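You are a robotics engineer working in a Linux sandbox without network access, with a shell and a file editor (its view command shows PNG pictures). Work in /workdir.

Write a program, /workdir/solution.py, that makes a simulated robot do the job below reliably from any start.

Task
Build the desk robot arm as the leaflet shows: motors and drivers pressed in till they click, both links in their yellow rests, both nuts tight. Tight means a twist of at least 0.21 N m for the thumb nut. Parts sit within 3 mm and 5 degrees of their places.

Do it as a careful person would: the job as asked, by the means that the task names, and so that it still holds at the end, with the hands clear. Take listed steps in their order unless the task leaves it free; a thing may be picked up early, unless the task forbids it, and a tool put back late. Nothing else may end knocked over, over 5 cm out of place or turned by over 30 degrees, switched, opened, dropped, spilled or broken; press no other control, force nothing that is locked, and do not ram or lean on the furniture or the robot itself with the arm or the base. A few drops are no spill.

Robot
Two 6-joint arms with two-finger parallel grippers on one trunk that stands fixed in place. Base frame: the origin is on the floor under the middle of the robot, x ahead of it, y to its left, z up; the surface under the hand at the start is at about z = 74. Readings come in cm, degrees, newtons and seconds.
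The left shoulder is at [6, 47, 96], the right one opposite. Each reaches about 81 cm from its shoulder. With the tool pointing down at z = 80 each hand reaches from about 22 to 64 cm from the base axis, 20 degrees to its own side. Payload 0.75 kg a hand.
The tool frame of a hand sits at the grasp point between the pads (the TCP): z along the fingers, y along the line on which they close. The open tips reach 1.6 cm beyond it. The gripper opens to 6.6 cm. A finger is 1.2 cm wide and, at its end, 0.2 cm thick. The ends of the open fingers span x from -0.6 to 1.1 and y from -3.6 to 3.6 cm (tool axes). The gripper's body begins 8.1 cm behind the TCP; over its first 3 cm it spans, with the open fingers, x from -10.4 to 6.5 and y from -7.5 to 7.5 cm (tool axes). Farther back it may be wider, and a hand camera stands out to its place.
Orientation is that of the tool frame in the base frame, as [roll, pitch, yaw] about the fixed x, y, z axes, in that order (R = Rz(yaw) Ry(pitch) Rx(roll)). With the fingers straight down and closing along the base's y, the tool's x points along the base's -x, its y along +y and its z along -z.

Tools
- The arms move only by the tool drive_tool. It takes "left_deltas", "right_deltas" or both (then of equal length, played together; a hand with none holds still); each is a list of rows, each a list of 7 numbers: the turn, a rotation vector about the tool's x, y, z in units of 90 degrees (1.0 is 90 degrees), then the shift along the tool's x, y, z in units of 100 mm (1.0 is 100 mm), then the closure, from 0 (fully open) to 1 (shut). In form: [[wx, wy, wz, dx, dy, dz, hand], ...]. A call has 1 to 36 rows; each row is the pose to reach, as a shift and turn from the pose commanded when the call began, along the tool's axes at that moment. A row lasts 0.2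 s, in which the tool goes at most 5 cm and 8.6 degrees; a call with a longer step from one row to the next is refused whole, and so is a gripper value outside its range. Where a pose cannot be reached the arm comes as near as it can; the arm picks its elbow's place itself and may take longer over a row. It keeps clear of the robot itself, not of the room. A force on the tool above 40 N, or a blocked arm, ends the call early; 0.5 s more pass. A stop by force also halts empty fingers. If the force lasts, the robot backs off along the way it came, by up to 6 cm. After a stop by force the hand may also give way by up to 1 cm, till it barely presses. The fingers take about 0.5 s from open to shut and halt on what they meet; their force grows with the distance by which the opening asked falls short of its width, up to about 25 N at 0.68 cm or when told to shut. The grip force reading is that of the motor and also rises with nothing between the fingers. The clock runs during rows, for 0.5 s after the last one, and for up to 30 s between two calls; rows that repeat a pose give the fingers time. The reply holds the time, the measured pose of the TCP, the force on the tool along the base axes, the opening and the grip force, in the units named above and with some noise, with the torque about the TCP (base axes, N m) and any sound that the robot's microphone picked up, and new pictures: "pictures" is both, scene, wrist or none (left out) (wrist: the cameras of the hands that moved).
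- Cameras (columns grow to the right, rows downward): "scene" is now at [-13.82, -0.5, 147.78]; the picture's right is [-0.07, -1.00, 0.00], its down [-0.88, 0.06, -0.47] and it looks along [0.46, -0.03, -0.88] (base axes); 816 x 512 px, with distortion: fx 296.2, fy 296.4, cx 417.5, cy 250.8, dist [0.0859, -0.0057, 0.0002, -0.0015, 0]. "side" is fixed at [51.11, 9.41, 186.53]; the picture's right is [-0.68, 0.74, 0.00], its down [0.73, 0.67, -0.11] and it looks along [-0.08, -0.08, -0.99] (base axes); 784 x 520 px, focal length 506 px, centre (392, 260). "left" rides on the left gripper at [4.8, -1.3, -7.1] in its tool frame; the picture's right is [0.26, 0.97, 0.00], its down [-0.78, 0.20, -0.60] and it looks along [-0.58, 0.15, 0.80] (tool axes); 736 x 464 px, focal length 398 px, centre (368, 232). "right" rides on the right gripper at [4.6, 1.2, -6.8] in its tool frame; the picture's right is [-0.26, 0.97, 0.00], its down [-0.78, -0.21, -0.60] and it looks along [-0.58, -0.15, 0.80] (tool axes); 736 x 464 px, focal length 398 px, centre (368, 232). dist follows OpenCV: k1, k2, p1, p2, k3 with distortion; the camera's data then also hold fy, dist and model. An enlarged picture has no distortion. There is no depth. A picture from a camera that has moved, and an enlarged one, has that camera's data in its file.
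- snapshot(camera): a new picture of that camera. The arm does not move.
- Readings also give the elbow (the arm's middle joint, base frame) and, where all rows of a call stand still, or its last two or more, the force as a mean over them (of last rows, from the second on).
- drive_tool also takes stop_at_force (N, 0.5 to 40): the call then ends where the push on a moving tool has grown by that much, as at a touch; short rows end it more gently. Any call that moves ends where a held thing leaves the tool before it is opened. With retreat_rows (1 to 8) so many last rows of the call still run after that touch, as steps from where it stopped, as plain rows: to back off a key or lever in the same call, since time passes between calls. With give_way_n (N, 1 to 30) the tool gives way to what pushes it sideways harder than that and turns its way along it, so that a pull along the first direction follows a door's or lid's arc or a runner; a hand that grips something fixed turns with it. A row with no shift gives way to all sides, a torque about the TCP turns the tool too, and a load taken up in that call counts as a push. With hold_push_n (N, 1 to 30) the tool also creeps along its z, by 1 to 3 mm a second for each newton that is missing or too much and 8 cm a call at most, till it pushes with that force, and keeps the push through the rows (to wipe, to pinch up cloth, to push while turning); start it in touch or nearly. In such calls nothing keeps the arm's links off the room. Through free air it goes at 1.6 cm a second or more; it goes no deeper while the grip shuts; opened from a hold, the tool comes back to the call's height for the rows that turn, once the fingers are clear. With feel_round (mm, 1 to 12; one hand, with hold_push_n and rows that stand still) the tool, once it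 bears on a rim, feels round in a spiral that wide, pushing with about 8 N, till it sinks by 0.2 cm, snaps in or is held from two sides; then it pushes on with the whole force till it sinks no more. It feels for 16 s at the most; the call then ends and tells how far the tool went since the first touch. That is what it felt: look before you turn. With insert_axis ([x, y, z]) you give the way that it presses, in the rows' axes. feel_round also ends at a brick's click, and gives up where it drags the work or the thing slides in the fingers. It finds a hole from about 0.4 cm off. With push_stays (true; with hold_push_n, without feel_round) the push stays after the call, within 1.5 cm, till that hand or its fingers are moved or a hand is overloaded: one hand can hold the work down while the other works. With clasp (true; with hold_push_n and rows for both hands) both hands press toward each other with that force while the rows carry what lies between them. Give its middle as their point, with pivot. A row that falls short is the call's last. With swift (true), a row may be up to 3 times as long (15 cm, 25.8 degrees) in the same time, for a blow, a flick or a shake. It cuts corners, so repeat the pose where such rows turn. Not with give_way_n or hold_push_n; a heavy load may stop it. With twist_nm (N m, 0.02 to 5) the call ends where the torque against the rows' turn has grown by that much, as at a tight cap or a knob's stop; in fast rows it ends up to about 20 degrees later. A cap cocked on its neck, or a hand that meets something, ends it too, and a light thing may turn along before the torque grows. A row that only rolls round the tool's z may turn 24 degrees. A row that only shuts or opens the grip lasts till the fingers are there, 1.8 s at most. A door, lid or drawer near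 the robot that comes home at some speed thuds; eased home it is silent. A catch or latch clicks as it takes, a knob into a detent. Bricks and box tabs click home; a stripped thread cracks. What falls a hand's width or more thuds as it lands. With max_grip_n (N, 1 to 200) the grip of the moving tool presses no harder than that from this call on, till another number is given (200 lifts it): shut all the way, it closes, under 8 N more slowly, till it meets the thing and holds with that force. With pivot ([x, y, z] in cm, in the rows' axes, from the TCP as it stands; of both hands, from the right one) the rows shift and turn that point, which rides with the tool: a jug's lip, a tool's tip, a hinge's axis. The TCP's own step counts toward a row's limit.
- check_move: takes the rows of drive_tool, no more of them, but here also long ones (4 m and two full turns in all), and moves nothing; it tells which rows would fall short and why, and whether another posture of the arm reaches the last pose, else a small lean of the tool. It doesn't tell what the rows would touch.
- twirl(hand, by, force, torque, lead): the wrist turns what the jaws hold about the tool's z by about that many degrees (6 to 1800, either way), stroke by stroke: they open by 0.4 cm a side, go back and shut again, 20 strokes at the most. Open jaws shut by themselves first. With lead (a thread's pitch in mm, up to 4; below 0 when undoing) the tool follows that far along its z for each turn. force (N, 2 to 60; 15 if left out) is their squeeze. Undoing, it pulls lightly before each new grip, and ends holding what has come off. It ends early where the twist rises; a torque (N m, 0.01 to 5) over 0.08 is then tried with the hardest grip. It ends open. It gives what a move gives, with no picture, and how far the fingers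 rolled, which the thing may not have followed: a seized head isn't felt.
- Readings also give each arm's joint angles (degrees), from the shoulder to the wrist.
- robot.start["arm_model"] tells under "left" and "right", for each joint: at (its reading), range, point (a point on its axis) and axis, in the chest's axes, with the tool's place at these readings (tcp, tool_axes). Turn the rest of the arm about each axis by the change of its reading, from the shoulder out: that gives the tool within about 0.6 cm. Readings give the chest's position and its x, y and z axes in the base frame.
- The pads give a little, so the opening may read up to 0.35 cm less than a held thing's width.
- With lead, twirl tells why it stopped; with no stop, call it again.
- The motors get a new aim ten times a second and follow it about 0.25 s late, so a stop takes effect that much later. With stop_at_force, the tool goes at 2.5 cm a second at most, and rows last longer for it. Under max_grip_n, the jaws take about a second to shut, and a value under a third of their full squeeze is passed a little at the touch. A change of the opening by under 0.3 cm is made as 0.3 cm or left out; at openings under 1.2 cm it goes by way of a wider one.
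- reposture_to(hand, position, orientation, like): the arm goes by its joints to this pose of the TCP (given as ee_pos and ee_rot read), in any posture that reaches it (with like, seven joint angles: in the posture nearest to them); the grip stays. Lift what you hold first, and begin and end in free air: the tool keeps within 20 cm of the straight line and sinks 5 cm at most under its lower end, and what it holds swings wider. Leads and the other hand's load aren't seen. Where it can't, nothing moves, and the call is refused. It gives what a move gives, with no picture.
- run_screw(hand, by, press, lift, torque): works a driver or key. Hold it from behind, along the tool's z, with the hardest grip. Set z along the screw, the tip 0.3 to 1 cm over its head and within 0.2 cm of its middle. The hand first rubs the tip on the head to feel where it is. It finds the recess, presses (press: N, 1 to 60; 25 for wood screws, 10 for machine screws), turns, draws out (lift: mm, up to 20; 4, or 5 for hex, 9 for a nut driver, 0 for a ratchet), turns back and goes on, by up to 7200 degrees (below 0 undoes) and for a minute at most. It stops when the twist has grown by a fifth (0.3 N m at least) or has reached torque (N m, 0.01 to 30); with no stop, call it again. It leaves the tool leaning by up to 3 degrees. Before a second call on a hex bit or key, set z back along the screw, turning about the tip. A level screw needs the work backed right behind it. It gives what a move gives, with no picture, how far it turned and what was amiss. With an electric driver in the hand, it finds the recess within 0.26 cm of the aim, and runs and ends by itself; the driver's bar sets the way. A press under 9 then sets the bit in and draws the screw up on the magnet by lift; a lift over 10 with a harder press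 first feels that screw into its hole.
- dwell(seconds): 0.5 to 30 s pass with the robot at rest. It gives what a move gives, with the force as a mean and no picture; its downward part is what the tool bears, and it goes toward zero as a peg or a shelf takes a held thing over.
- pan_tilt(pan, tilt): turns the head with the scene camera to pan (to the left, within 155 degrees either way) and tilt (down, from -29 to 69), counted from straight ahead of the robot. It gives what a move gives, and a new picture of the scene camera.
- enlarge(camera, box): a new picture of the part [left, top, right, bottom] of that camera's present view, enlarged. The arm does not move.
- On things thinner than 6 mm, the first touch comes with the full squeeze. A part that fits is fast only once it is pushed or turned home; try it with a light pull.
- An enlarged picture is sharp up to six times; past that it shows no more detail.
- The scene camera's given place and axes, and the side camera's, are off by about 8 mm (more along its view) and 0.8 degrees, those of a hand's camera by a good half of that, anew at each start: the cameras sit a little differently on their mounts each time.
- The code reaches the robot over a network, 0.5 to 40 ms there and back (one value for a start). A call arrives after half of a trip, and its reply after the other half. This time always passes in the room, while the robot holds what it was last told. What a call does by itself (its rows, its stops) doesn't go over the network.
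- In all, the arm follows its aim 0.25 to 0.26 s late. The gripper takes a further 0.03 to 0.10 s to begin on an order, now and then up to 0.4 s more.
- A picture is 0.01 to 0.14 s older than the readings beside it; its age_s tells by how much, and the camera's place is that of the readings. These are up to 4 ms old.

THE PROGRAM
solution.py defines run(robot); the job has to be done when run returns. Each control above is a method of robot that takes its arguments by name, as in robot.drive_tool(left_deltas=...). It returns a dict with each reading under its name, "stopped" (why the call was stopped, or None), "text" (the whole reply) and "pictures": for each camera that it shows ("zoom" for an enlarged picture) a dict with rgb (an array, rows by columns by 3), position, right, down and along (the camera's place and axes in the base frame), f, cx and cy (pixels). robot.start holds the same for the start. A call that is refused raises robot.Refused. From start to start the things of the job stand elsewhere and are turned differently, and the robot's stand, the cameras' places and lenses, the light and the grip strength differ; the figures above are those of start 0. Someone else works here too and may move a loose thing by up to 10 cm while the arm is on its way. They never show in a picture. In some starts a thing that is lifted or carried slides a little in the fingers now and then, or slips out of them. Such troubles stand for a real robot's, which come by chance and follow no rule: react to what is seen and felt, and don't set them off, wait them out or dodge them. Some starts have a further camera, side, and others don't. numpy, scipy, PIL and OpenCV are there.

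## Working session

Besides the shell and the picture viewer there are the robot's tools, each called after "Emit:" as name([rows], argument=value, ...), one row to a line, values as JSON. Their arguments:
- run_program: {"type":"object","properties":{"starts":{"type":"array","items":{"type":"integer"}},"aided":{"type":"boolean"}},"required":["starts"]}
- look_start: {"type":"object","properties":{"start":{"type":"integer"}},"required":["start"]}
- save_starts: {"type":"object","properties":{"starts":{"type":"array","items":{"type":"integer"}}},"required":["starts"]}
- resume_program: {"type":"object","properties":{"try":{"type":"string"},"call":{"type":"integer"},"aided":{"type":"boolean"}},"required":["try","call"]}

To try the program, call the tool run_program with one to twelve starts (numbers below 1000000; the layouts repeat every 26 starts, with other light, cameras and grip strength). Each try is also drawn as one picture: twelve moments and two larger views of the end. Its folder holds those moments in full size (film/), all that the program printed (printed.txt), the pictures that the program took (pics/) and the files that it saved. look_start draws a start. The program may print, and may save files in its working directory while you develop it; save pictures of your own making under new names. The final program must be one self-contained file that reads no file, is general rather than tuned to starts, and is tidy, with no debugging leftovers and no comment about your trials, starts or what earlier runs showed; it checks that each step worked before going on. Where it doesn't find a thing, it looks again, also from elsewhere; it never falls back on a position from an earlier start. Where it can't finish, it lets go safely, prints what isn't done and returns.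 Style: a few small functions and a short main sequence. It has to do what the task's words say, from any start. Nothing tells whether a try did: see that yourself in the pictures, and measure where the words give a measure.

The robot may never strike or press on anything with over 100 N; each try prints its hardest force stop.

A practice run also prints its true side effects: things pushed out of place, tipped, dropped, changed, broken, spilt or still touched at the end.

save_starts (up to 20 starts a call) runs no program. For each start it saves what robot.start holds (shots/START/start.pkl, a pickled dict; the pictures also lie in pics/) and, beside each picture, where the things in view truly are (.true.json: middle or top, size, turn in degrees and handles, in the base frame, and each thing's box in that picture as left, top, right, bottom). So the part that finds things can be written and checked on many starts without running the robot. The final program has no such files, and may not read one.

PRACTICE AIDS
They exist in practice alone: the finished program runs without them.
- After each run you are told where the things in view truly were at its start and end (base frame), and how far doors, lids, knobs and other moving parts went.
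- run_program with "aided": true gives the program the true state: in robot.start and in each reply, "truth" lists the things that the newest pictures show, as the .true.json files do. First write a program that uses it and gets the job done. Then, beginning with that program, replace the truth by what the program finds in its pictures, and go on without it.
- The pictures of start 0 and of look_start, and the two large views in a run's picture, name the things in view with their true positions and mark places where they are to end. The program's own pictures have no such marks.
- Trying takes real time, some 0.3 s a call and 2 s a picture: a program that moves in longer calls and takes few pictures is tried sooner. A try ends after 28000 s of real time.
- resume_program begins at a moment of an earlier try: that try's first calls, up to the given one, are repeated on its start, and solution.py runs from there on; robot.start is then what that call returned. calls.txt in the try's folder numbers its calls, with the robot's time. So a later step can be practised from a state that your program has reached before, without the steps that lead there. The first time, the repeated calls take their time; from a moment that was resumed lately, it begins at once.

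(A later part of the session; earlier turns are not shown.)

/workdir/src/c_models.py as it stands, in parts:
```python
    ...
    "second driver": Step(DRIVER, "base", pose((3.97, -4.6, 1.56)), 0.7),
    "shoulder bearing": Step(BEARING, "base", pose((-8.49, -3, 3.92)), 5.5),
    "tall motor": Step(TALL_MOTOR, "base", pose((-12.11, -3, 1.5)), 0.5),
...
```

```bash
cd /workdir
for s in 10 24; do grep -B12 -A1 "AGAIN the nut slipped" runs/027_start$s/log.txt | cut -c1-200; done; grep -E "stroke|twists" runs/027_start11/log.txt | cut -c1-150 | tail -14
```

```text
802 899     land -0.20 [-0.02 -0.   -0.05] 0.80
803 900     land -0.40 [ 0.09 -0.15 -0.2 ] 2.90
804 900     land -0.60 [ 0.   -0.01 -0.64] 1.00
808 905     stroke 135.17 [33.87  6.3  85.09] 2.58 False
816 919     stroke 135.11 [33.97  6.27 85.01] 2.58 False
824 934     stroke 135.36 [34.12  6.25 85.07] 2.58 False
832 948     stroke 135.28 [34.1   6.27 85.02] 2.58 False
840 962     stroke 134.81 [34.1   6.26 85.  ] 2.58 False
848 976     stroke 135.15 [34.14  6.25 85.01] 2.58 False
856 990     stroke 135.31 [34.15  6.23 85.  ] 2.58 False
864 1004     stroke 135.04 [34.06  6.25 85.05] 2.58 False
870 1013    STOP drive_tool stopped in row 4 (left hand): the held thing left the tool
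870 1013 AGAIN the nut slipped out of the fingers
881 1022 survey [36.75 -2.13] -90.46 ['nut']
668 788     land -0.20 [-0.04 -0.01 -0.06] 0.80
669 789     land -0.40 [ 0.08 -0.11 -0.24] 2.00
670 790     land -0.60 [ 0.05 -0.08 -0.52] 1.70
674 794     stroke 135.23 [34.74  6.74 85.29] 2.57 False
682 808     stroke 135.04 [34.74  6.7  85.17] 2.59 False
690 821     stroke 134.71 [34.67  6.68 85.1 ] 2.59 False
698 834     stroke 134.57 [34.69  6.69 85.18] 2.59 False
706 848     stroke 135.37 [34.64  6.68 85.1 ] 2.59 False
714 861     stroke 135.41 [34.58  6.66 85.06] 2.59 False
722 875     stroke 135.09 [34.61  6.66 84.98] 2.59 False
730 888     stroke 135.28 [34.68  6.63 85.05] 2.59 False
736 899    STOP drive_tool stopped in row 7 (left hand): the held thing left the tool
736 899 AGAIN the nut slipped out of the fingers
747 907 survey [37.1  -1.84] -92.90 ['nut']
1154 1234     stroke -128.84 [34.06  5.92 83.71] 2.60 True
1161 1240     twists [0.24, 0.25, 0.27, 0.29, 0.3, 0.32, 0.35]
1661 1762     stroke 134.97 [40.   -4.31 88.64] 2.58 False
1669 1776     stroke 135.29 [40.   -4.4  88.54] 2.58 False
1677 1789     stroke 135.27 [40.01 -4.34 88.59] 2.58 False
1685 1803     stroke 135.02 [39.98 -4.31 88.53] 2.58 False
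1693 1816     stroke 135.36 [39.98 -4.29 88.47] 2.59 False
1701 1830     stroke 135.10 [39.99 -4.36 88.36] 2.59 False
1709 1843     stroke 134.90 [40.01 -4.36 88.17] 2.58 False
1717 1857     stroke 134.80 [40.   -4.33 88.06] 2.59 False
1725 1869     stroke 47.90 [39.95 -4.46 88.03] 2.58 True
1732 1876     twists [0.05, 0.11, 0.21, 0.23, 0.32, 0.39, 0.41]
1738 1882     stroke 26.17 [39.88 -4.55 87.86] 2.63 True
1745 1889     twists [0.14, 0.22, 0.31, 0.33, 0.37, 0.37, 0.4]
```

```bash
cd /workdir; for s in 10 11 12 8 18 24 20 14; do echo -n "$s: "; grep HOP runs/027_start$s/log.txt | sed -E 's/.*HOP (.*) (left|right) (-?[0-9]+) \(.*/\1 \2 \3/' | uniq -c | awk '{n=$1; $1=""; printf "%s x%d;", $0, n}' | sed 's/shoulder /s./g; s/elbow /e./g; s/left /l/g; s/right /r/g'; echo; done
```

```text
10:  cup r8 x1; first driver r0 x2; second driver l8 x2; s.bearing r16 x2; tall motor l0 x3; upper link l0 x1; s.small gear r16 x3; s.large gear l0 x1; s.nut l0 x2;
11:  cup r8 x22; first driver l0 x2; second driver l8 x4; s.bearing r8 x1; tall motor l0 x1; upper link l0 x1; s.small gear l0 x1; s.large gear l0 x1; s.nut l0 x1; e.bearing l16 x2; short motor r16 x3; forearm link r0 x1; e.small gear r0 x7; e.large gear r0 x1; e.nut r0 x1; bush r0 x5;
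12:  cup l8 x1; first driver r0 x1; second driver r8 x10; s.bearing r0 x2; tall motor l40 x5;
8:  cup r16 x1; first driver l0 x1; second driver l8 x5; s.bearing l0 x1; tall motor l0 x1; upper link l0 x4; s.small gear r16 x2; s.large gear l0 x1; s.nut l0 x2; e.bearing r0 x1;
18:  cup r16 x4; first driver l0 x4;
24:  cup r16 x1; first driver r0 x1; second driver l8 x1; s.bearing l0 x1; tall motor l8 x1; upper link l-8 x1; s.small gear l0 x1; s.large gear l0 x1; s.nut l0 x1;
20:  cup l8 x3; first driver r0 x1; second driver r16 x9; s.bearing r0 x1; tall motor l40 x1;
14:  cup r16 x8; first driver l0 x3; second driver l8 x1; s.bearing l0 x1; tall motor l0 x1; upper link l0 x1; s.small gear l0 x3; s.large gear r8 x1; s.nut l0 x1; e.bearing l16 x1; short motor r0 x8; forearm link r0 x3; e.small gear l8 x2; e.large gear l16 x2; e.nut r0 x3;
```

```bash
cd /workdir; ls; wc -l src/*.py
```

```text
__pycache__
dev
exp
pics
runs
shots
solution.py
src
start0
   73 src/a_geom.py
  178 src/b_edges.py
  244 src/c_models.py
  185 src/d_arm.py
   79 src/e_calib.py
   72 src/f_find.py
   96 src/g_plan.py
  106 src/h_bench.py
  209 src/i_hands.py
  256 src/j_build.py
 1498 total
```

```bash
cd /workdir; cat src/a_geom.py src/b_edges.py src/c_models.py
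```

```text
from collections import namedtuple
from contextlib import suppress
from functools import cache
from itertools import product

import cv2
import numpy as np
from scipy.optimize import least_squares
from scipy.spatial import ConvexHull
from scipy.spatial.transform import Rotation

RAD = np.pi / 180
X, Y, UP = np.eye(3)
DOWN = np.diag([-1.0, 1.0, -1.0])
TABLE = 74.0


def turn(axis, degrees):
    return cv2.Rodrigues(np.asarray(axis, float) * degrees * RAD)[0]


def pose(place=(0, 0, 0), yaw=0.0, axes=None):
    T = np.eye(4)
    T[:3, :3] = turn(UP, yaw) if axes is None else axes
    T[:3, 3] = place
    return T


def inv(T):
    return pose(-T[:3, :3].T @ T[:3, 3], axes=T[:3, :3].T)


def apply(T, points):
    return np.asarray(points, float) @ T[:3, :3].T + T[:3, 3]


def twist(v):
    """The pose for a shift v[:3] (cm) and a rotation vector v[3:] (radians)."""
    return pose(v[:3], axes=cv2.Rodrigues(np.array(v[3:], float))[0])


def untwist(T):
    return np.r_[T[:3, 3], Rotation.from_matrix(T[:3, :3]).as_rotvec()]


def unit(v):
    v = np.asarray(v, float)
    return v / np.maximum(np.linalg.norm(v, axis=-1, keepdims=True), 1e-9)


def wrap(angle, period=360.0):
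    return (angle + period / 2) % period - period / 2


def yaw_of(T):
    return np.degrees(np.arctan2(T[1, 0], T[0, 0]))


def lean_of(T):
    return np.degrees(np.arccos(np.clip(T[2, 2], -1, 1)))


def level(T, height=TABLE):
    return pose((*T[:2, 3], height), yaw_of(T))


def ring(r, z, n=24, at=(0, 0), start=0.0):
    a = np.radians(start + np.arange(n) * 360 / n)
    return np.c_[at[0] + r * np.cos(a), at[1] + r * np.sin(a), np.full(n, z)]


def rect(x, y, z, at=(0, 0)):
    return np.array([[at[0] + i * x / 2, at[1] + j * y / 2, z] for i, j in ((1, 1), (-1, 1), (-1, -1), (1, -1))])
# ---------------------------------------------------------------- fitting shapes to pictures

class Shape:
    """Edges to look for in a picture, and the convex lumps that hide them and take up room."""

    def __init__(self):
        self.edges = np.zeros((0, 7))
        self.lumps = []
        self.faces = []

    def add(self, points, tangents, radius=0.0):
        self.edges = np.r_[self.edges, np.c_[points, tangents, np.broadcast_to(radius, len(points))]]

    def line(self, a, b, n, radius=0.0):
        """A straight edge or, with a radius, one outline of a rod about that line."""
        a, b = np.array(a, float), np.array(b, float)
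        along = (np.arange(n)[:, None] + 0.8) / (n + 0.6)
        self.add(a + along * (b - a), np.tile(unit(b - a), (n, 1)), radius)

    def loop(self, corners, step, radius=0.0):
        for a, b in zip(corners, np.roll(corners, -1, 0)):
            self.line(a, b, int(np.ceil(np.linalg.norm(b - a) / step)), radius)

    def circle(self, r, z, n, at=(0, 0)):
        self.add(ring(r, z, n, at), ring(1, 0, n, start=90))

    def sides(self, r, low, high, n, at=(0, 0)):
        self.line((*at, low), (*at, high), n, r)
        self.line((*at, high), (*at, low), n, r)

    def lump(self, *corners):
        corners = np.vstack(corners)
        self.lumps.append(corners)
        self.faces.append(np.unique(ConvexHull(corners).equations.round(5), axis=0))

    def drum(self, r, low, high, at=(0, 0), top=None):
        self.lump(ring(r, low, 24, at), ring(top or r, high, 24, at))

    def join(self, other, T, edges=True):
        if edges:
            self.add(apply(T, other.edges[:, :3]), other.edges[:, 3:6] @ T[:3, :3].T, other.edges[:, 6])
        self.lumps += [apply(T, lump) for lump in other.lumps]
        self.faces += [faces @ inv(T) for faces in other.faces]
        return self

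    def hides(self, eye, points, slack=0.03):
        hidden = np.zeros(len(points), bool)
        for faces in self.faces:
            near = faces[:, :3] @ eye + faces[:, 3] + slack
            far = points @ faces[:, :3].T + faces[:, 3] + slack
            cut = near / (near - far + 1e-12)
            enter = np.where((near > 0) & (far <= 0), cut, 0).max(1)
            leave = np.where((near <= 0) & (far > 0), cut, 1).min(1)
            hidden |= (enter < leave) & ~((near > 0) & (far > 0)).any(1)
        return hidden


def sample(image, pixels):
    grid = (pixels.reshape(len(pixels), -1, 2) - 0.5).astype(np.float32)
    values = [cv2.remap(image, rows, None, cv2.INTER_LINEAR, borderMode=cv2.BORDER_REPLICATE)
              for rows in np.array_split(grid, len(grid) // 30000 + 1)]
    return np.concatenate(values).reshape(*pixels.shape[:-1], -1)


def camera_pose(picture):
    axes = np.array([picture["right"], picture["down"], picture["along"]], float).T
    return pose(picture["position"], axes=Rotation.from_matrix(axes).as_matrix())


class View:
    """A picture with the pose of its camera and a mask of the pixels that are not to be used."""

    def __init__(self, picture, camera):
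        self.rgb = np.asarray(picture["rgb"], np.float32)
        self.rgb = self.rgb * np.float32(140 / max(np.percentile(self.rgb[::4, ::4], 75), 20))
        self.smooth = cv2.GaussianBlur(self.rgb, (0, 0), 0.7)
        self.focal = float(picture["f"])
        self.centre = np.array([picture["cx"], picture["cy"]], float)
        self.camera = camera
        self.mask = np.zeros(self.rgb.shape[:2], np.uint8)
        self.fields = {}

    def project(self, points):
        local = apply(inv(self.camera), points)
        return self.centre + self.focal * local[..., :2] / np.maximum(local[..., 2:], 0.3)

    def lowered(self, T):
        """The pose on the table that looks like T from here."""
        ray = self.camera[:3, 2]
        return level(pose(ray * (TABLE - T[2, 3]) / ray[2]) @ T)

    def cover(self, shape, T, margin=4):
        for lump in shape.lumps:
            hull = cv2.convexHull(self.project(apply(T, lump)).round().astype(np.int32))
            cv2.fillConvexPoly(self.mask, hull, 1)
            cv2.polylines(self.mask, [hull], True, 1, 2 * margin)

    def shows(self, pixels):
        size = np.array(self.mask.shape[::-1])
        column, row = np.moveaxis(np.clip(pixels, 0, size - 1).astype(int), -1, 0)
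        return ((pixels > 3) & (pixels < size - 3)).all(-1) & (self.mask[row, column] == 0)

    def outline(self, shape, T):
        """The edge points that should show: in the shape's frame, as pixels, and their normals there."""
        eye = apply(inv(T), self.camera[:3, 3])
        points, tangents, radius = np.split(shape.edges, [3, 6], 1)
        sight = np.cross(np.cross(tangents, points - eye), tangents)
        sine = np.clip(radius / np.linalg.norm(sight, axis=1, keepdims=True), -1, 1)
        points = points + radius * (np.sqrt(1 - sine ** 2) * np.cross(unit(sight), tangents) - sine * unit(sight))
        pixels = self.project(apply(T, points))
        keep = self.shows(pixels)
        keep[keep] = ~shape.hides(eye, points[keep])
        points, pixels = points[keep], pixels[keep]
        along = unit(self.project(apply(T, points + 1e-3 * tangents[keep])) - pixels)
        return points, pixels, along[:, ::-1] * [-1, 1]

    def field(self, blur):
        """How strongly, and in which direction, an edge runs near each pixel."""
        if blur not in self.fields:
            image = cv2.GaussianBlur(self.rgb, (0, 0), 1.0)
            x, y = cv2.Sobel(image, -1, 1, 0) / 8, cv2.Sobel(image, -1, 0, 1) / 8
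            field = np.dstack([(x * x - y * y).mean(2), 2 * (x * y).mean(2)])
            field /= (x * x + y * y).mean(2)[..., None] + 16
            self.fields[blur] = cv2.GaussianBlur(field * (self.mask == 0)[..., None], (0, 0), blur)
        return self.fields[blur]

    def nearest_edges(self, pixels, normals, reach):
        """How far along each normal the likeliest edge lies, and whether there is one."""
        steps = np.arange(-reach - 1, reach + 1.01, 0.5)
        across = (normals[:, ::-1] * [1, -1])[:, None, None] * np.array([[-1.2], [0], [1.2]])
        profile = sample(self.smooth, (pixels[:, None] + steps[:, None] * normals[:, None])[:, :, None] + across).mean(2)
        slope = np.linalg.norm(profile[:, 2:] - profile[:, :-2], axis=2) / np.sqrt(3)
        before, peak, after, steps = slope[:, :-2], slope[:, 1:-1], slope[:, 2:], steps[2:-2]
        score = ((peak > before) & (peak >= after) & (peak > 2.5)) * np.sqrt(peak) * np.exp(-1.4 * (steps / reach) ** 2)
        best = np.arange(len(pixels)), score.argmax(1)
        bend = np.minimum(before[best] - 2 * peak[best] + after[best], -1e-6)
        return steps[best[1]] + 0.25 * (before[best] - after[best]) / bend, score[best] > 0


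def slide(view, shape, T, reach, blur=1.5, step=2):
    """The score and pose after the shift across the picture that lays the shape best on its edges."""
    points, pixels, normals = view.outline(shape, T)
    if len(points) < 12:
        return 0.0, T
    steps = np.arange(-(reach // step), reach // step + 1) * step
    shifts = np.stack(np.meshgrid(steps, steps), -1).reshape(-1, 2)
    doubled = np.c_[normals[:, 0] ** 2 - normals[:, 1] ** 2, 2 * normals[:, 0] * normals[:, 1]]
    scores = np.einsum("psk,pk->s", sample(view.field(blur), pixels[:, None] + shifts), doubled) / (len(points) + 12)
    depth = apply(inv(view.camera) @ T, points)[:, 2].mean()
    return scores.max(), pose(view.camera[:3, :2] @ shifts[scores.argmax()] * depth / view.focal) @ T


Fit = namedtuple("Fit", "pose share count information")


def refine(views, shape, T, spread, prior=None, reaches=(8, 6, 4, 3, 2, 2)):
    """Fit the pose to the edges. It may differ from prior by about spread (cm and degrees, own axes)."""
    prior = T if prior is None else prior
    stiffness = np.diag(1 / (np.array(spread) * [1, 1, 1, RAD, RAD, RAD]) ** 2)
    for reach in reaches:
        rows, misses, count = [np.zeros((0, 6))], [np.zeros(0)], 0
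        for view in views:
            points, pixels, normals = view.outline(shape, T)
            if len(points):
                offsets, found = view.nearest_edges(pixels, normals, reach)
                seen = inv(view.camera) @ T
                local = apply(seen, points)
                pull = np.c_[normals, -(normals * local[:, :2]).sum(1) / local[:, 2]] * view.focal / local[:, 2:] @ seen[:3, :3]
                rows.append(np.c_[pull, np.cross(points, pull)][found])
                misses.append(offsets[found])
                count += len(points)
        rows, misses = np.vstack(rows), np.concatenate(misses)
        step, drift = np.zeros(6), untwist(inv(prior) @ T)
        for _ in range(6):
            weighted = rows.T / (1 + (4 * (misses - rows @ step) / reach) ** 2) ** 1.5
            step = np.linalg.solve(weighted @ rows + stiffness, weighted @ misses - stiffness @ drift)
        T = T @ twist(step)
    return Fit(T, (abs(misses - rows @ step) < 1).sum() / max(count, 50), count, weighted @ rows + stiffness)
# ---------------------------------------------------------------- the kit and the hand (cm)

def socket(x, y, low, high, wall):
    shape = Shape()
    for a, b in zip(rect(x, y, low), np.roll(rect(x, y, low), 1, 0)):
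        outer = np.array([a, b])
        inner = outer - np.sign(outer) * [wall, wall, 0]
        shape.lump(outer, inner, outer + UP * (high - low), inner + UP * (high - low - 0.25))
    shape.loop(rect(x, y, high), 0.4)
    return shape


def rest(height):
    shape = Shape()
    shape.loop(rect(1.2, 4.39, -0.545), 0.45)
    shape.lump(rect(1.2, 4.39, -0.545), rect(1.2, 4.39, 0))
    shape.lump(rect(1.0, 1.2, 1.5 - height), rect(1.0, 1.2, -0.545))
    for i in (-1, 1):
        shape.line((0.6 * i, -1.85, 0), (0.6 * i, 1.85, 0), 8)
        shape.line((-0.6, 2.195 * i, 0.86), (0.6, 2.195 * i, 0.86), 3)
        shape.lump(rect(1.2, 0.35, 0, (0, 2.02 * i)), rect(1.2, 0.15, 0.86, (0, 2.12 * i)))
        for j in (-1, 1):
            shape.line((0.6 * j, 2.195 * i, -0.545), (0.6 * j, 2.195 * i, 0.86), 3)
    return shape


def base_shape():
    shape, post, cup = Shape(), (-8.49, -3.0), (11.36, -2.5)
    shape.loop(rect(28.79, 12.79, 0.877), 0.7, 0.605)
    shape.lump(rect(30, 14, 0.1), rect(30, 14, 1.12), rect(29.27, 13.27, 1.48))
    shape.loop(rect(9.51, 3.96, 1.56, (1.38, -4.6)), 0.45)
    shape.circle(1.835, 3.92, 40, post)
    shape.circle(1.865, 1.48, 30, post)
    shape.sides(1.865, 1.48, 3.92, 6, post)
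    shape.drum(1.835, 1.48, 3.92, post)
    shape.sides(0.49, 3.92, 8.08, 10, post)
    shape.drum(0.49, 3.92, 8.08, post)
    shape.drum(0.38, 8.08, 9.3, post)
    shape.circle(0.3, 9.4, 12, post)
    shape.join(socket(3.5, 3.5, 1.48, 1.98, 0.27), pose((-12.11, -3.0, 0)))
    shape.loop(rect(2.96, 2.96, 1.73, (-12.11, -3.0)), 0.4)
    for x in (-1.21, 3.97):
        shape.join(socket(2.28, 2.87, 1.56, 2.23, 0.3), pose((x, -4.6, 0)))
        shape.loop(rect(2.28, 2.87, 1.56, (x, -4.6)), 0.45)
        shape.loop(rect(1.68, 2.27, 1.56, (x, -4.6)), 0.45)
    for r, z in ((1.75, 1.83), (1.75, 1.48), (1.33, 1.48)):
        shape.circle(r, z, 24, cup)
    outer, inner = ring(1.75, 1.48, 12, cup), ring(1.33, 1.48, 12, cup)
    for i in range(12):
        wall = np.array([outer[i], outer[i - 1], inner[i], inner[i - 1]])
        shape.lump(wall, wall + 0.35 * UP)
    shape.join(rest(4.85), pose((0.88, 2.29, 4.85), 30))
    return shape.join(rest(8.38), pose((8.37, -0.88, 8.38), -30))


def fingers(opening):
    """The two fingers in the tool frame."""
    shape = Shape()
    sections = ((1.62, 0.795, -0.205, 0, 0.165), (-2.5, 1.625, -1.695, 0.415, 1.985),
                (-3.4, 2.6, -2.1, 0.5, 2.45), (-6, 2.9, -3, 0.7, 2.7))
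    for side in (1, -1):
        tip, middle, knee, root = (np.array([[x, side * (opening / 2 + y), z] for x, y in
                                             ((front, inner), (back, inner), (back, outer), (front, outer))])
                                   for z, front, back, inner, outer in sections)
        shape.line(tip[0], tip[1], 8)
        shape.line(tip[0], tip[3], 2)
        shape.line(tip[1], middle[1], 16)
        shape.line(tip[3], middle[3], 16)
        shape.lump(tip, middle)
        shape.lump(middle, knee, root)
    return shape


def turned(circles, drums):
    """A round part from its rims (radius, height) and its drums (radius, from, to; a cone with a top radius)."""
    shape = Shape()
    for r, z in circles:
        shape.circle(r, z, int(14 + 16 * r))
    for r, low, high, *top in drums:
        shape.drum(r, low, high, (0, 0), *top)
        if not top:
            shape.sides(r, low, high, int(2 + 3 * (high - low)))
    return shape


def gear(teeth, root, tip, hub, top, bore):
    shape = turned([(hub - 0.05, top), (bore, top), (hub, 0.8)], [(hub, 0.8, top)])
    shape.drum(tip, 0, 0.8)
    for k in range(teeth):
        for side in (-1, 1):
            flank = np.c_[np.linspace(root, tip, 3), side * np.array([0.165, 0.145, 0.06]), [0.8] * 3]
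            flank = apply(pose(yaw=k * 360 / teeth), flank)
            shape.line(flank[0], flank[1], 1)
            shape.line(flank[1], flank[2], 1)
    return shape


def motor(top):
    shape = turned([(1.1, top + 0.22), (0.17, top + 1.7)], [(0.25, top + 0.3, top + 1.6)])
    shape.drum(1.05, top, top + 0.22)
    shape.lump(rect(2.72, 2.72, 0.05), rect(2.72, 2.72, top - 0.05))
    for side, z in ((2.7, top - 0.06), (2.77, top - 0.51), (2.73, 0.55), (2.79, 0.11)):
        shape.loop(rect(side, side, z), 0.4)
    for x, y, _ in rect(2.32, 2.32, 0):
        shape.sides(0.23, 0.7, top - 0.7, 4, (x, y))
    return shape


def driver():
    shape = Shape()
    for x, y, low, high in ((1.58, 2.18, 0.02, 0.84), (1.8, 2.4, 0.84, 0.98), (1.26, 1.8, 0.98, 2.4)):
        shape.lump(rect(x, y, low), rect(x, y, high))
        shape.loop(rect(x, y, high if x < 1.5 else low), 0.25)
        if high - low > 0.5:
            for corner in rect(x, y, low + 0.1):
                shape.line(corner, corner + (high - low - 0.2) * UP, 3)
    shape.loop(rect(1.8, 2.4, 0.98), 0.3)
    return shape


def link(length):
    """A link with its hexagon at the origin and its other end on the x axis."""
    shape, arc = Shape(), ring(1, 0, 28, start=90)[:15]
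    for z in (0.01, 1.36):
        for side, x in ((1, 0), (-1, length)):
            shape.add(side * 1.78 * arc + (x, 0, z), np.cross(UP, arc))
            shape.line((0, side * 1.78, z), (length, side * 1.78, z), 26)
    shape.lump(*(side * 1.78 * arc + (x, 0, z) for side, x in ((1, 0), (-1, length)) for z in (0, 1.36)))
    shape.loop(ring(1.13, 2.1, 6), 0.3)
    shape.loop(ring(1.13, 1.38, 6), 0.4)
    shape.lump(ring(1.13, 2.1, 6), ring(1.13, 1.38, 6))
    shape.circle(0.52, 2.1, 18)
    return shape


def upper_link():
    post = turned([(1.5, 2.75), (1.59, 1.4), (0.3, 8.0)], [(1.59, 1.4, 2.72), (0.49, 2.75, 6.7), (0.39, 6.8, 7.9)])
    shape = link(12).join(post, pose((12, 0, 0)))
    shape.loop(rect(2.97, 2.97, 1.66, (8.39, 0)), 0.4)
    return shape.join(socket(3.44, 3.44, 1.4, 1.88, 0.25), pose((8.39, 0, 0)))


def forearm():
    shape = link(11)
    shape.circle(0.84, 1.4, 26, (11, 0))
    return shape


def block():
    shape = Shape()
    shape.loop(rect(5, 5, 3.1), 0.5)
    shape.loop(rect(5, 5, 0), 0.5)
    shape.lump(rect(5, 5, 0), rect(5, 5, 3.1))
    for corner in rect(5, 5, 0):
        shape.line(corner, corner + 3.1 * UP, 5)
    return shape


def slab(x, y, z):
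    shape = Shape()
    shape.lump(rect(x, y, 0), rect(x, y, z))
    return shape


def leaflet():
    """The leaflet, leaning back from the middle of its foot."""
    shape, slope = Shape(), pose(axes=turn(Y, -60))
    shape.loop(apply(slope, rect(30, 42.3, 0.2, (15, 0))), 0.6)
    shape.lump(apply(slope, rect(7, 42.3, 0, (3.5, 0))), apply(slope, rect(7, 42.3, 0.3, (3.5, 0))))
    for x in np.arange(8.5, 30, 3):
        shape.lump(apply(slope, rect(3, 42.2, 0, (x, 0))), apply(slope, rect(3, 42.2, 0.3, (x, 0))))
    return shape


def hand_body():
    shape = Shape()
    for x, y, at, near, far in ((7, 16, 0, -7.7, -13), (9, 10, 0, -13, -24), (4.4, 6.4, 5, -6, -12.5), (8, 8, -6.9, -8.1, -17.5)):
        shape.lump(rect(x, y, near, (at, 0)), rect(x, y, far, (at, 0)))
    return shape


# Hue, saturation and brightness, from and to, in a picture in which the table is a grey of brightness 1.
WHITE, DARK = [((-30, 0, 1.14), (330, 0.28, 9))], [((-30, 0, 0), (330, 0.35, 0.68))]
RED, ORANGE, WOOD, BRASS, GREEN, BLUE, PURPLE = ([((low, 0.35, 0.15), (high, 1, 9))] for low, high in
                                                 ((-15, 11), (11, 28), (20, 35), (32, 55), (110, 175), (200, 240), (255, 300)))

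# period: the turn after which a thing looks the same. A grip's frame lies between the fingertips, which close along its y.
LEANS = (0, 8, -8, 16, -16, 22, -24, 28, -32, 34, 40, 46)
Kind = namedtuple("Kind", "name shape colours period grips leans", defaults=((), LEANS))
Grip = namedtuple("Grip", "frame width fine")


def across(width, height, x=0.0, yaws=(0,), fine=True):
    """Grips on a thing; only the fine ones will do for putting it in."""
    return [Grip(pose((x, 0, height), yaw), width, fine) for yaw in yaws]


BASE = Kind("base", base_shape(), DARK, 360)
LEAFLET = Kind("leaflet", leaflet(), WHITE + DARK, 70)
BLOCK = Kind("block", block(), WOOD, 90, across(5, 2.3, -1.7), (24, 30, 36, 42, 48))
UPPER_LINK = Kind("upper link", upper_link(), ORANGE, 360,
                  across(3.56, 0.35, 1.2, (0, 180)) + across(3.56, 0.35, 4.6, (0, 180), False)
                  + across(3.18, 1.7, 12, range(0, 360, 30), False))
FOREARM = Kind("forearm link", forearm(), WHITE, 360,
               across(3.56, 0.35, 1.5, (0, 180)) + across(3.56, 0.35, 8, (0, 180), False) + across(1.96, 1.55, 0, range(0, 360, 60)))
LARGE_GEAR = Kind("large gear", gear(24, 2.15, 2.6, 1.39, 1.8, 0.58), WHITE, 15, across(2.78, 1.0))
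SMALL_GEAR = Kind("small gear", gear(12, 0.95, 1.4, 0.69, 1.7, 0.28), BLUE, 30, across(1.38, 1.0))
TALL_MOTOR = Kind("tall motor", motor(4.6), DARK, 90, across(2.8, 2.6) + across(3.8, 2.6, 0, (45,), False))
SHORT_MOTOR = Kind("short motor", motor(3.2), DARK, 90, across(2.8, 1.6) + across(3.8, 1.6, 0, (45,), False))
DRIVER = Kind("driver", driver(), PURPLE, 180, across(1.8, 1.25) + across(1.26, 1.25, 0, (90,)))
BEARING = Kind("bearing", turned([(1.24, 0.9), (0.78, 0.9), (0.54, 0.86), (1.48, 0.84), (1.48, 0.06)],
                                 [(1.48, 0.05, 0.88)]), DARK, 15, across(2.96, 0.3))
CUP = Kind("cup", turned([(1.29, 0.03), (0.89, 1.3), (0.88, 2.29), (0.54, 2.4)],
                         [(1.28, 0, 0.85, 0.7), (0.89, 1.3, 2.38)]), GREEN, 15, across(1.75, 1.55))
BUSH = Kind("bush", turned([(0.77, 0.04), (1.18, 1.43), (1.14, 2.38), (0.47, 2.4)],
                           [(0.79, 0, 1.43), (1.18, 1.43, 2.38)]), RED, 15, across(2.36, 1.7))
NUT = Kind("nut", turned([(1.41, 0.55), (1.32, 1.6), (0.51, 1.6)],
                         [(0.8, 0, 0.5), (1.41, 0.55, 1.55)]), BRASS, 15, across(2.8, 0.75, -0.3))
ROD = Kind("rod", turned([(0.4, 0.1), (0.98, 10.11), (0.98, 11.59)],
                         [(0.4, 0.1, 10.11), (0.98, 10.11, 11.55)]), DARK, 15, across(1.92, 10.5), (0, 8, -8, -16))
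HANDLES = ((Kind("pedestal", None, None, 15, across(3.7, 2.1, 0.2), range(20, 65, 4)), pose((-8.49, -3, 0))),
           (Kind("rest", None, None, 180, across(4.4, 6.9) + across(1.2, 6.9, 0, (90,)), range(20, 70, 4)), pose((8.37, -0.88, 0), -30)))

# A seat lies on the base or on the part of an earlier step. Its part meets it this high (entry) above its place.
Step = namedtuple("Step", "kind parent seat entry")
STEPS = {
    "cup": Step(CUP, "base", pose((11.36, -2.5, 1.5)), 0.4),
    "first driver": Step(DRIVER, "base", pose((-1.21, -4.6, 1.56)), 0.7),
    "second driver": Step(DRIVER, "base", pose((3.97, -4.6, 1.56)), 0.7),
    "shoulder bearing": Step(BEARING, "base", pose((-8.49, -3, 3.92)), 5.5),
    "tall motor": Step(TALL_MOTOR, "base", pose((-12.11, -3, 1.5)), 0.5),
    "upper link": Step(UPPER_LINK, "base", pose((-8.49, -3, 4.83), 30), 4.6),
    "shoulder small gear": Step(SMALL_GEAR, "tall motor", pose((0, 0, 4.8), 15), 1.5),
    "shoulder large gear": Step(LARGE_GEAR, "upper link", pose((0, 0, 1.4)), 3.2),
    "shoulder nut": Step(NUT, "upper link", pose((0, 0, 3.2)), 1.4),
    "elbow bearing": Step(BEARING, "upper link", pose((12, 0, 2.73)), 5.3),
    "short motor": Step(SHORT_MOTOR, "upper link", pose((8.39, 0, 1.4)), 0.5),
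    "forearm link": Step(FOREARM, "upper link", pose((12, 0, 3.6), -60), 4.4),
    "elbow small gear": Step(SMALL_GEAR, "short motor", pose((0, 0, 3.4), 15), 1.5),
    "elbow large gear": Step(LARGE_GEAR, "forearm link", pose((0, 0, 1.4)), 3.0),
    "elbow nut": Step(NUT, "forearm link", pose((0, 0, 3.2)), 1.2),
    "bush": Step(BUSH, "forearm link", pose((11, 0, 0)), 1.4),
    "rod": Step(ROD, "bush", pose((0, 0, -6)), 8.4),
}
```

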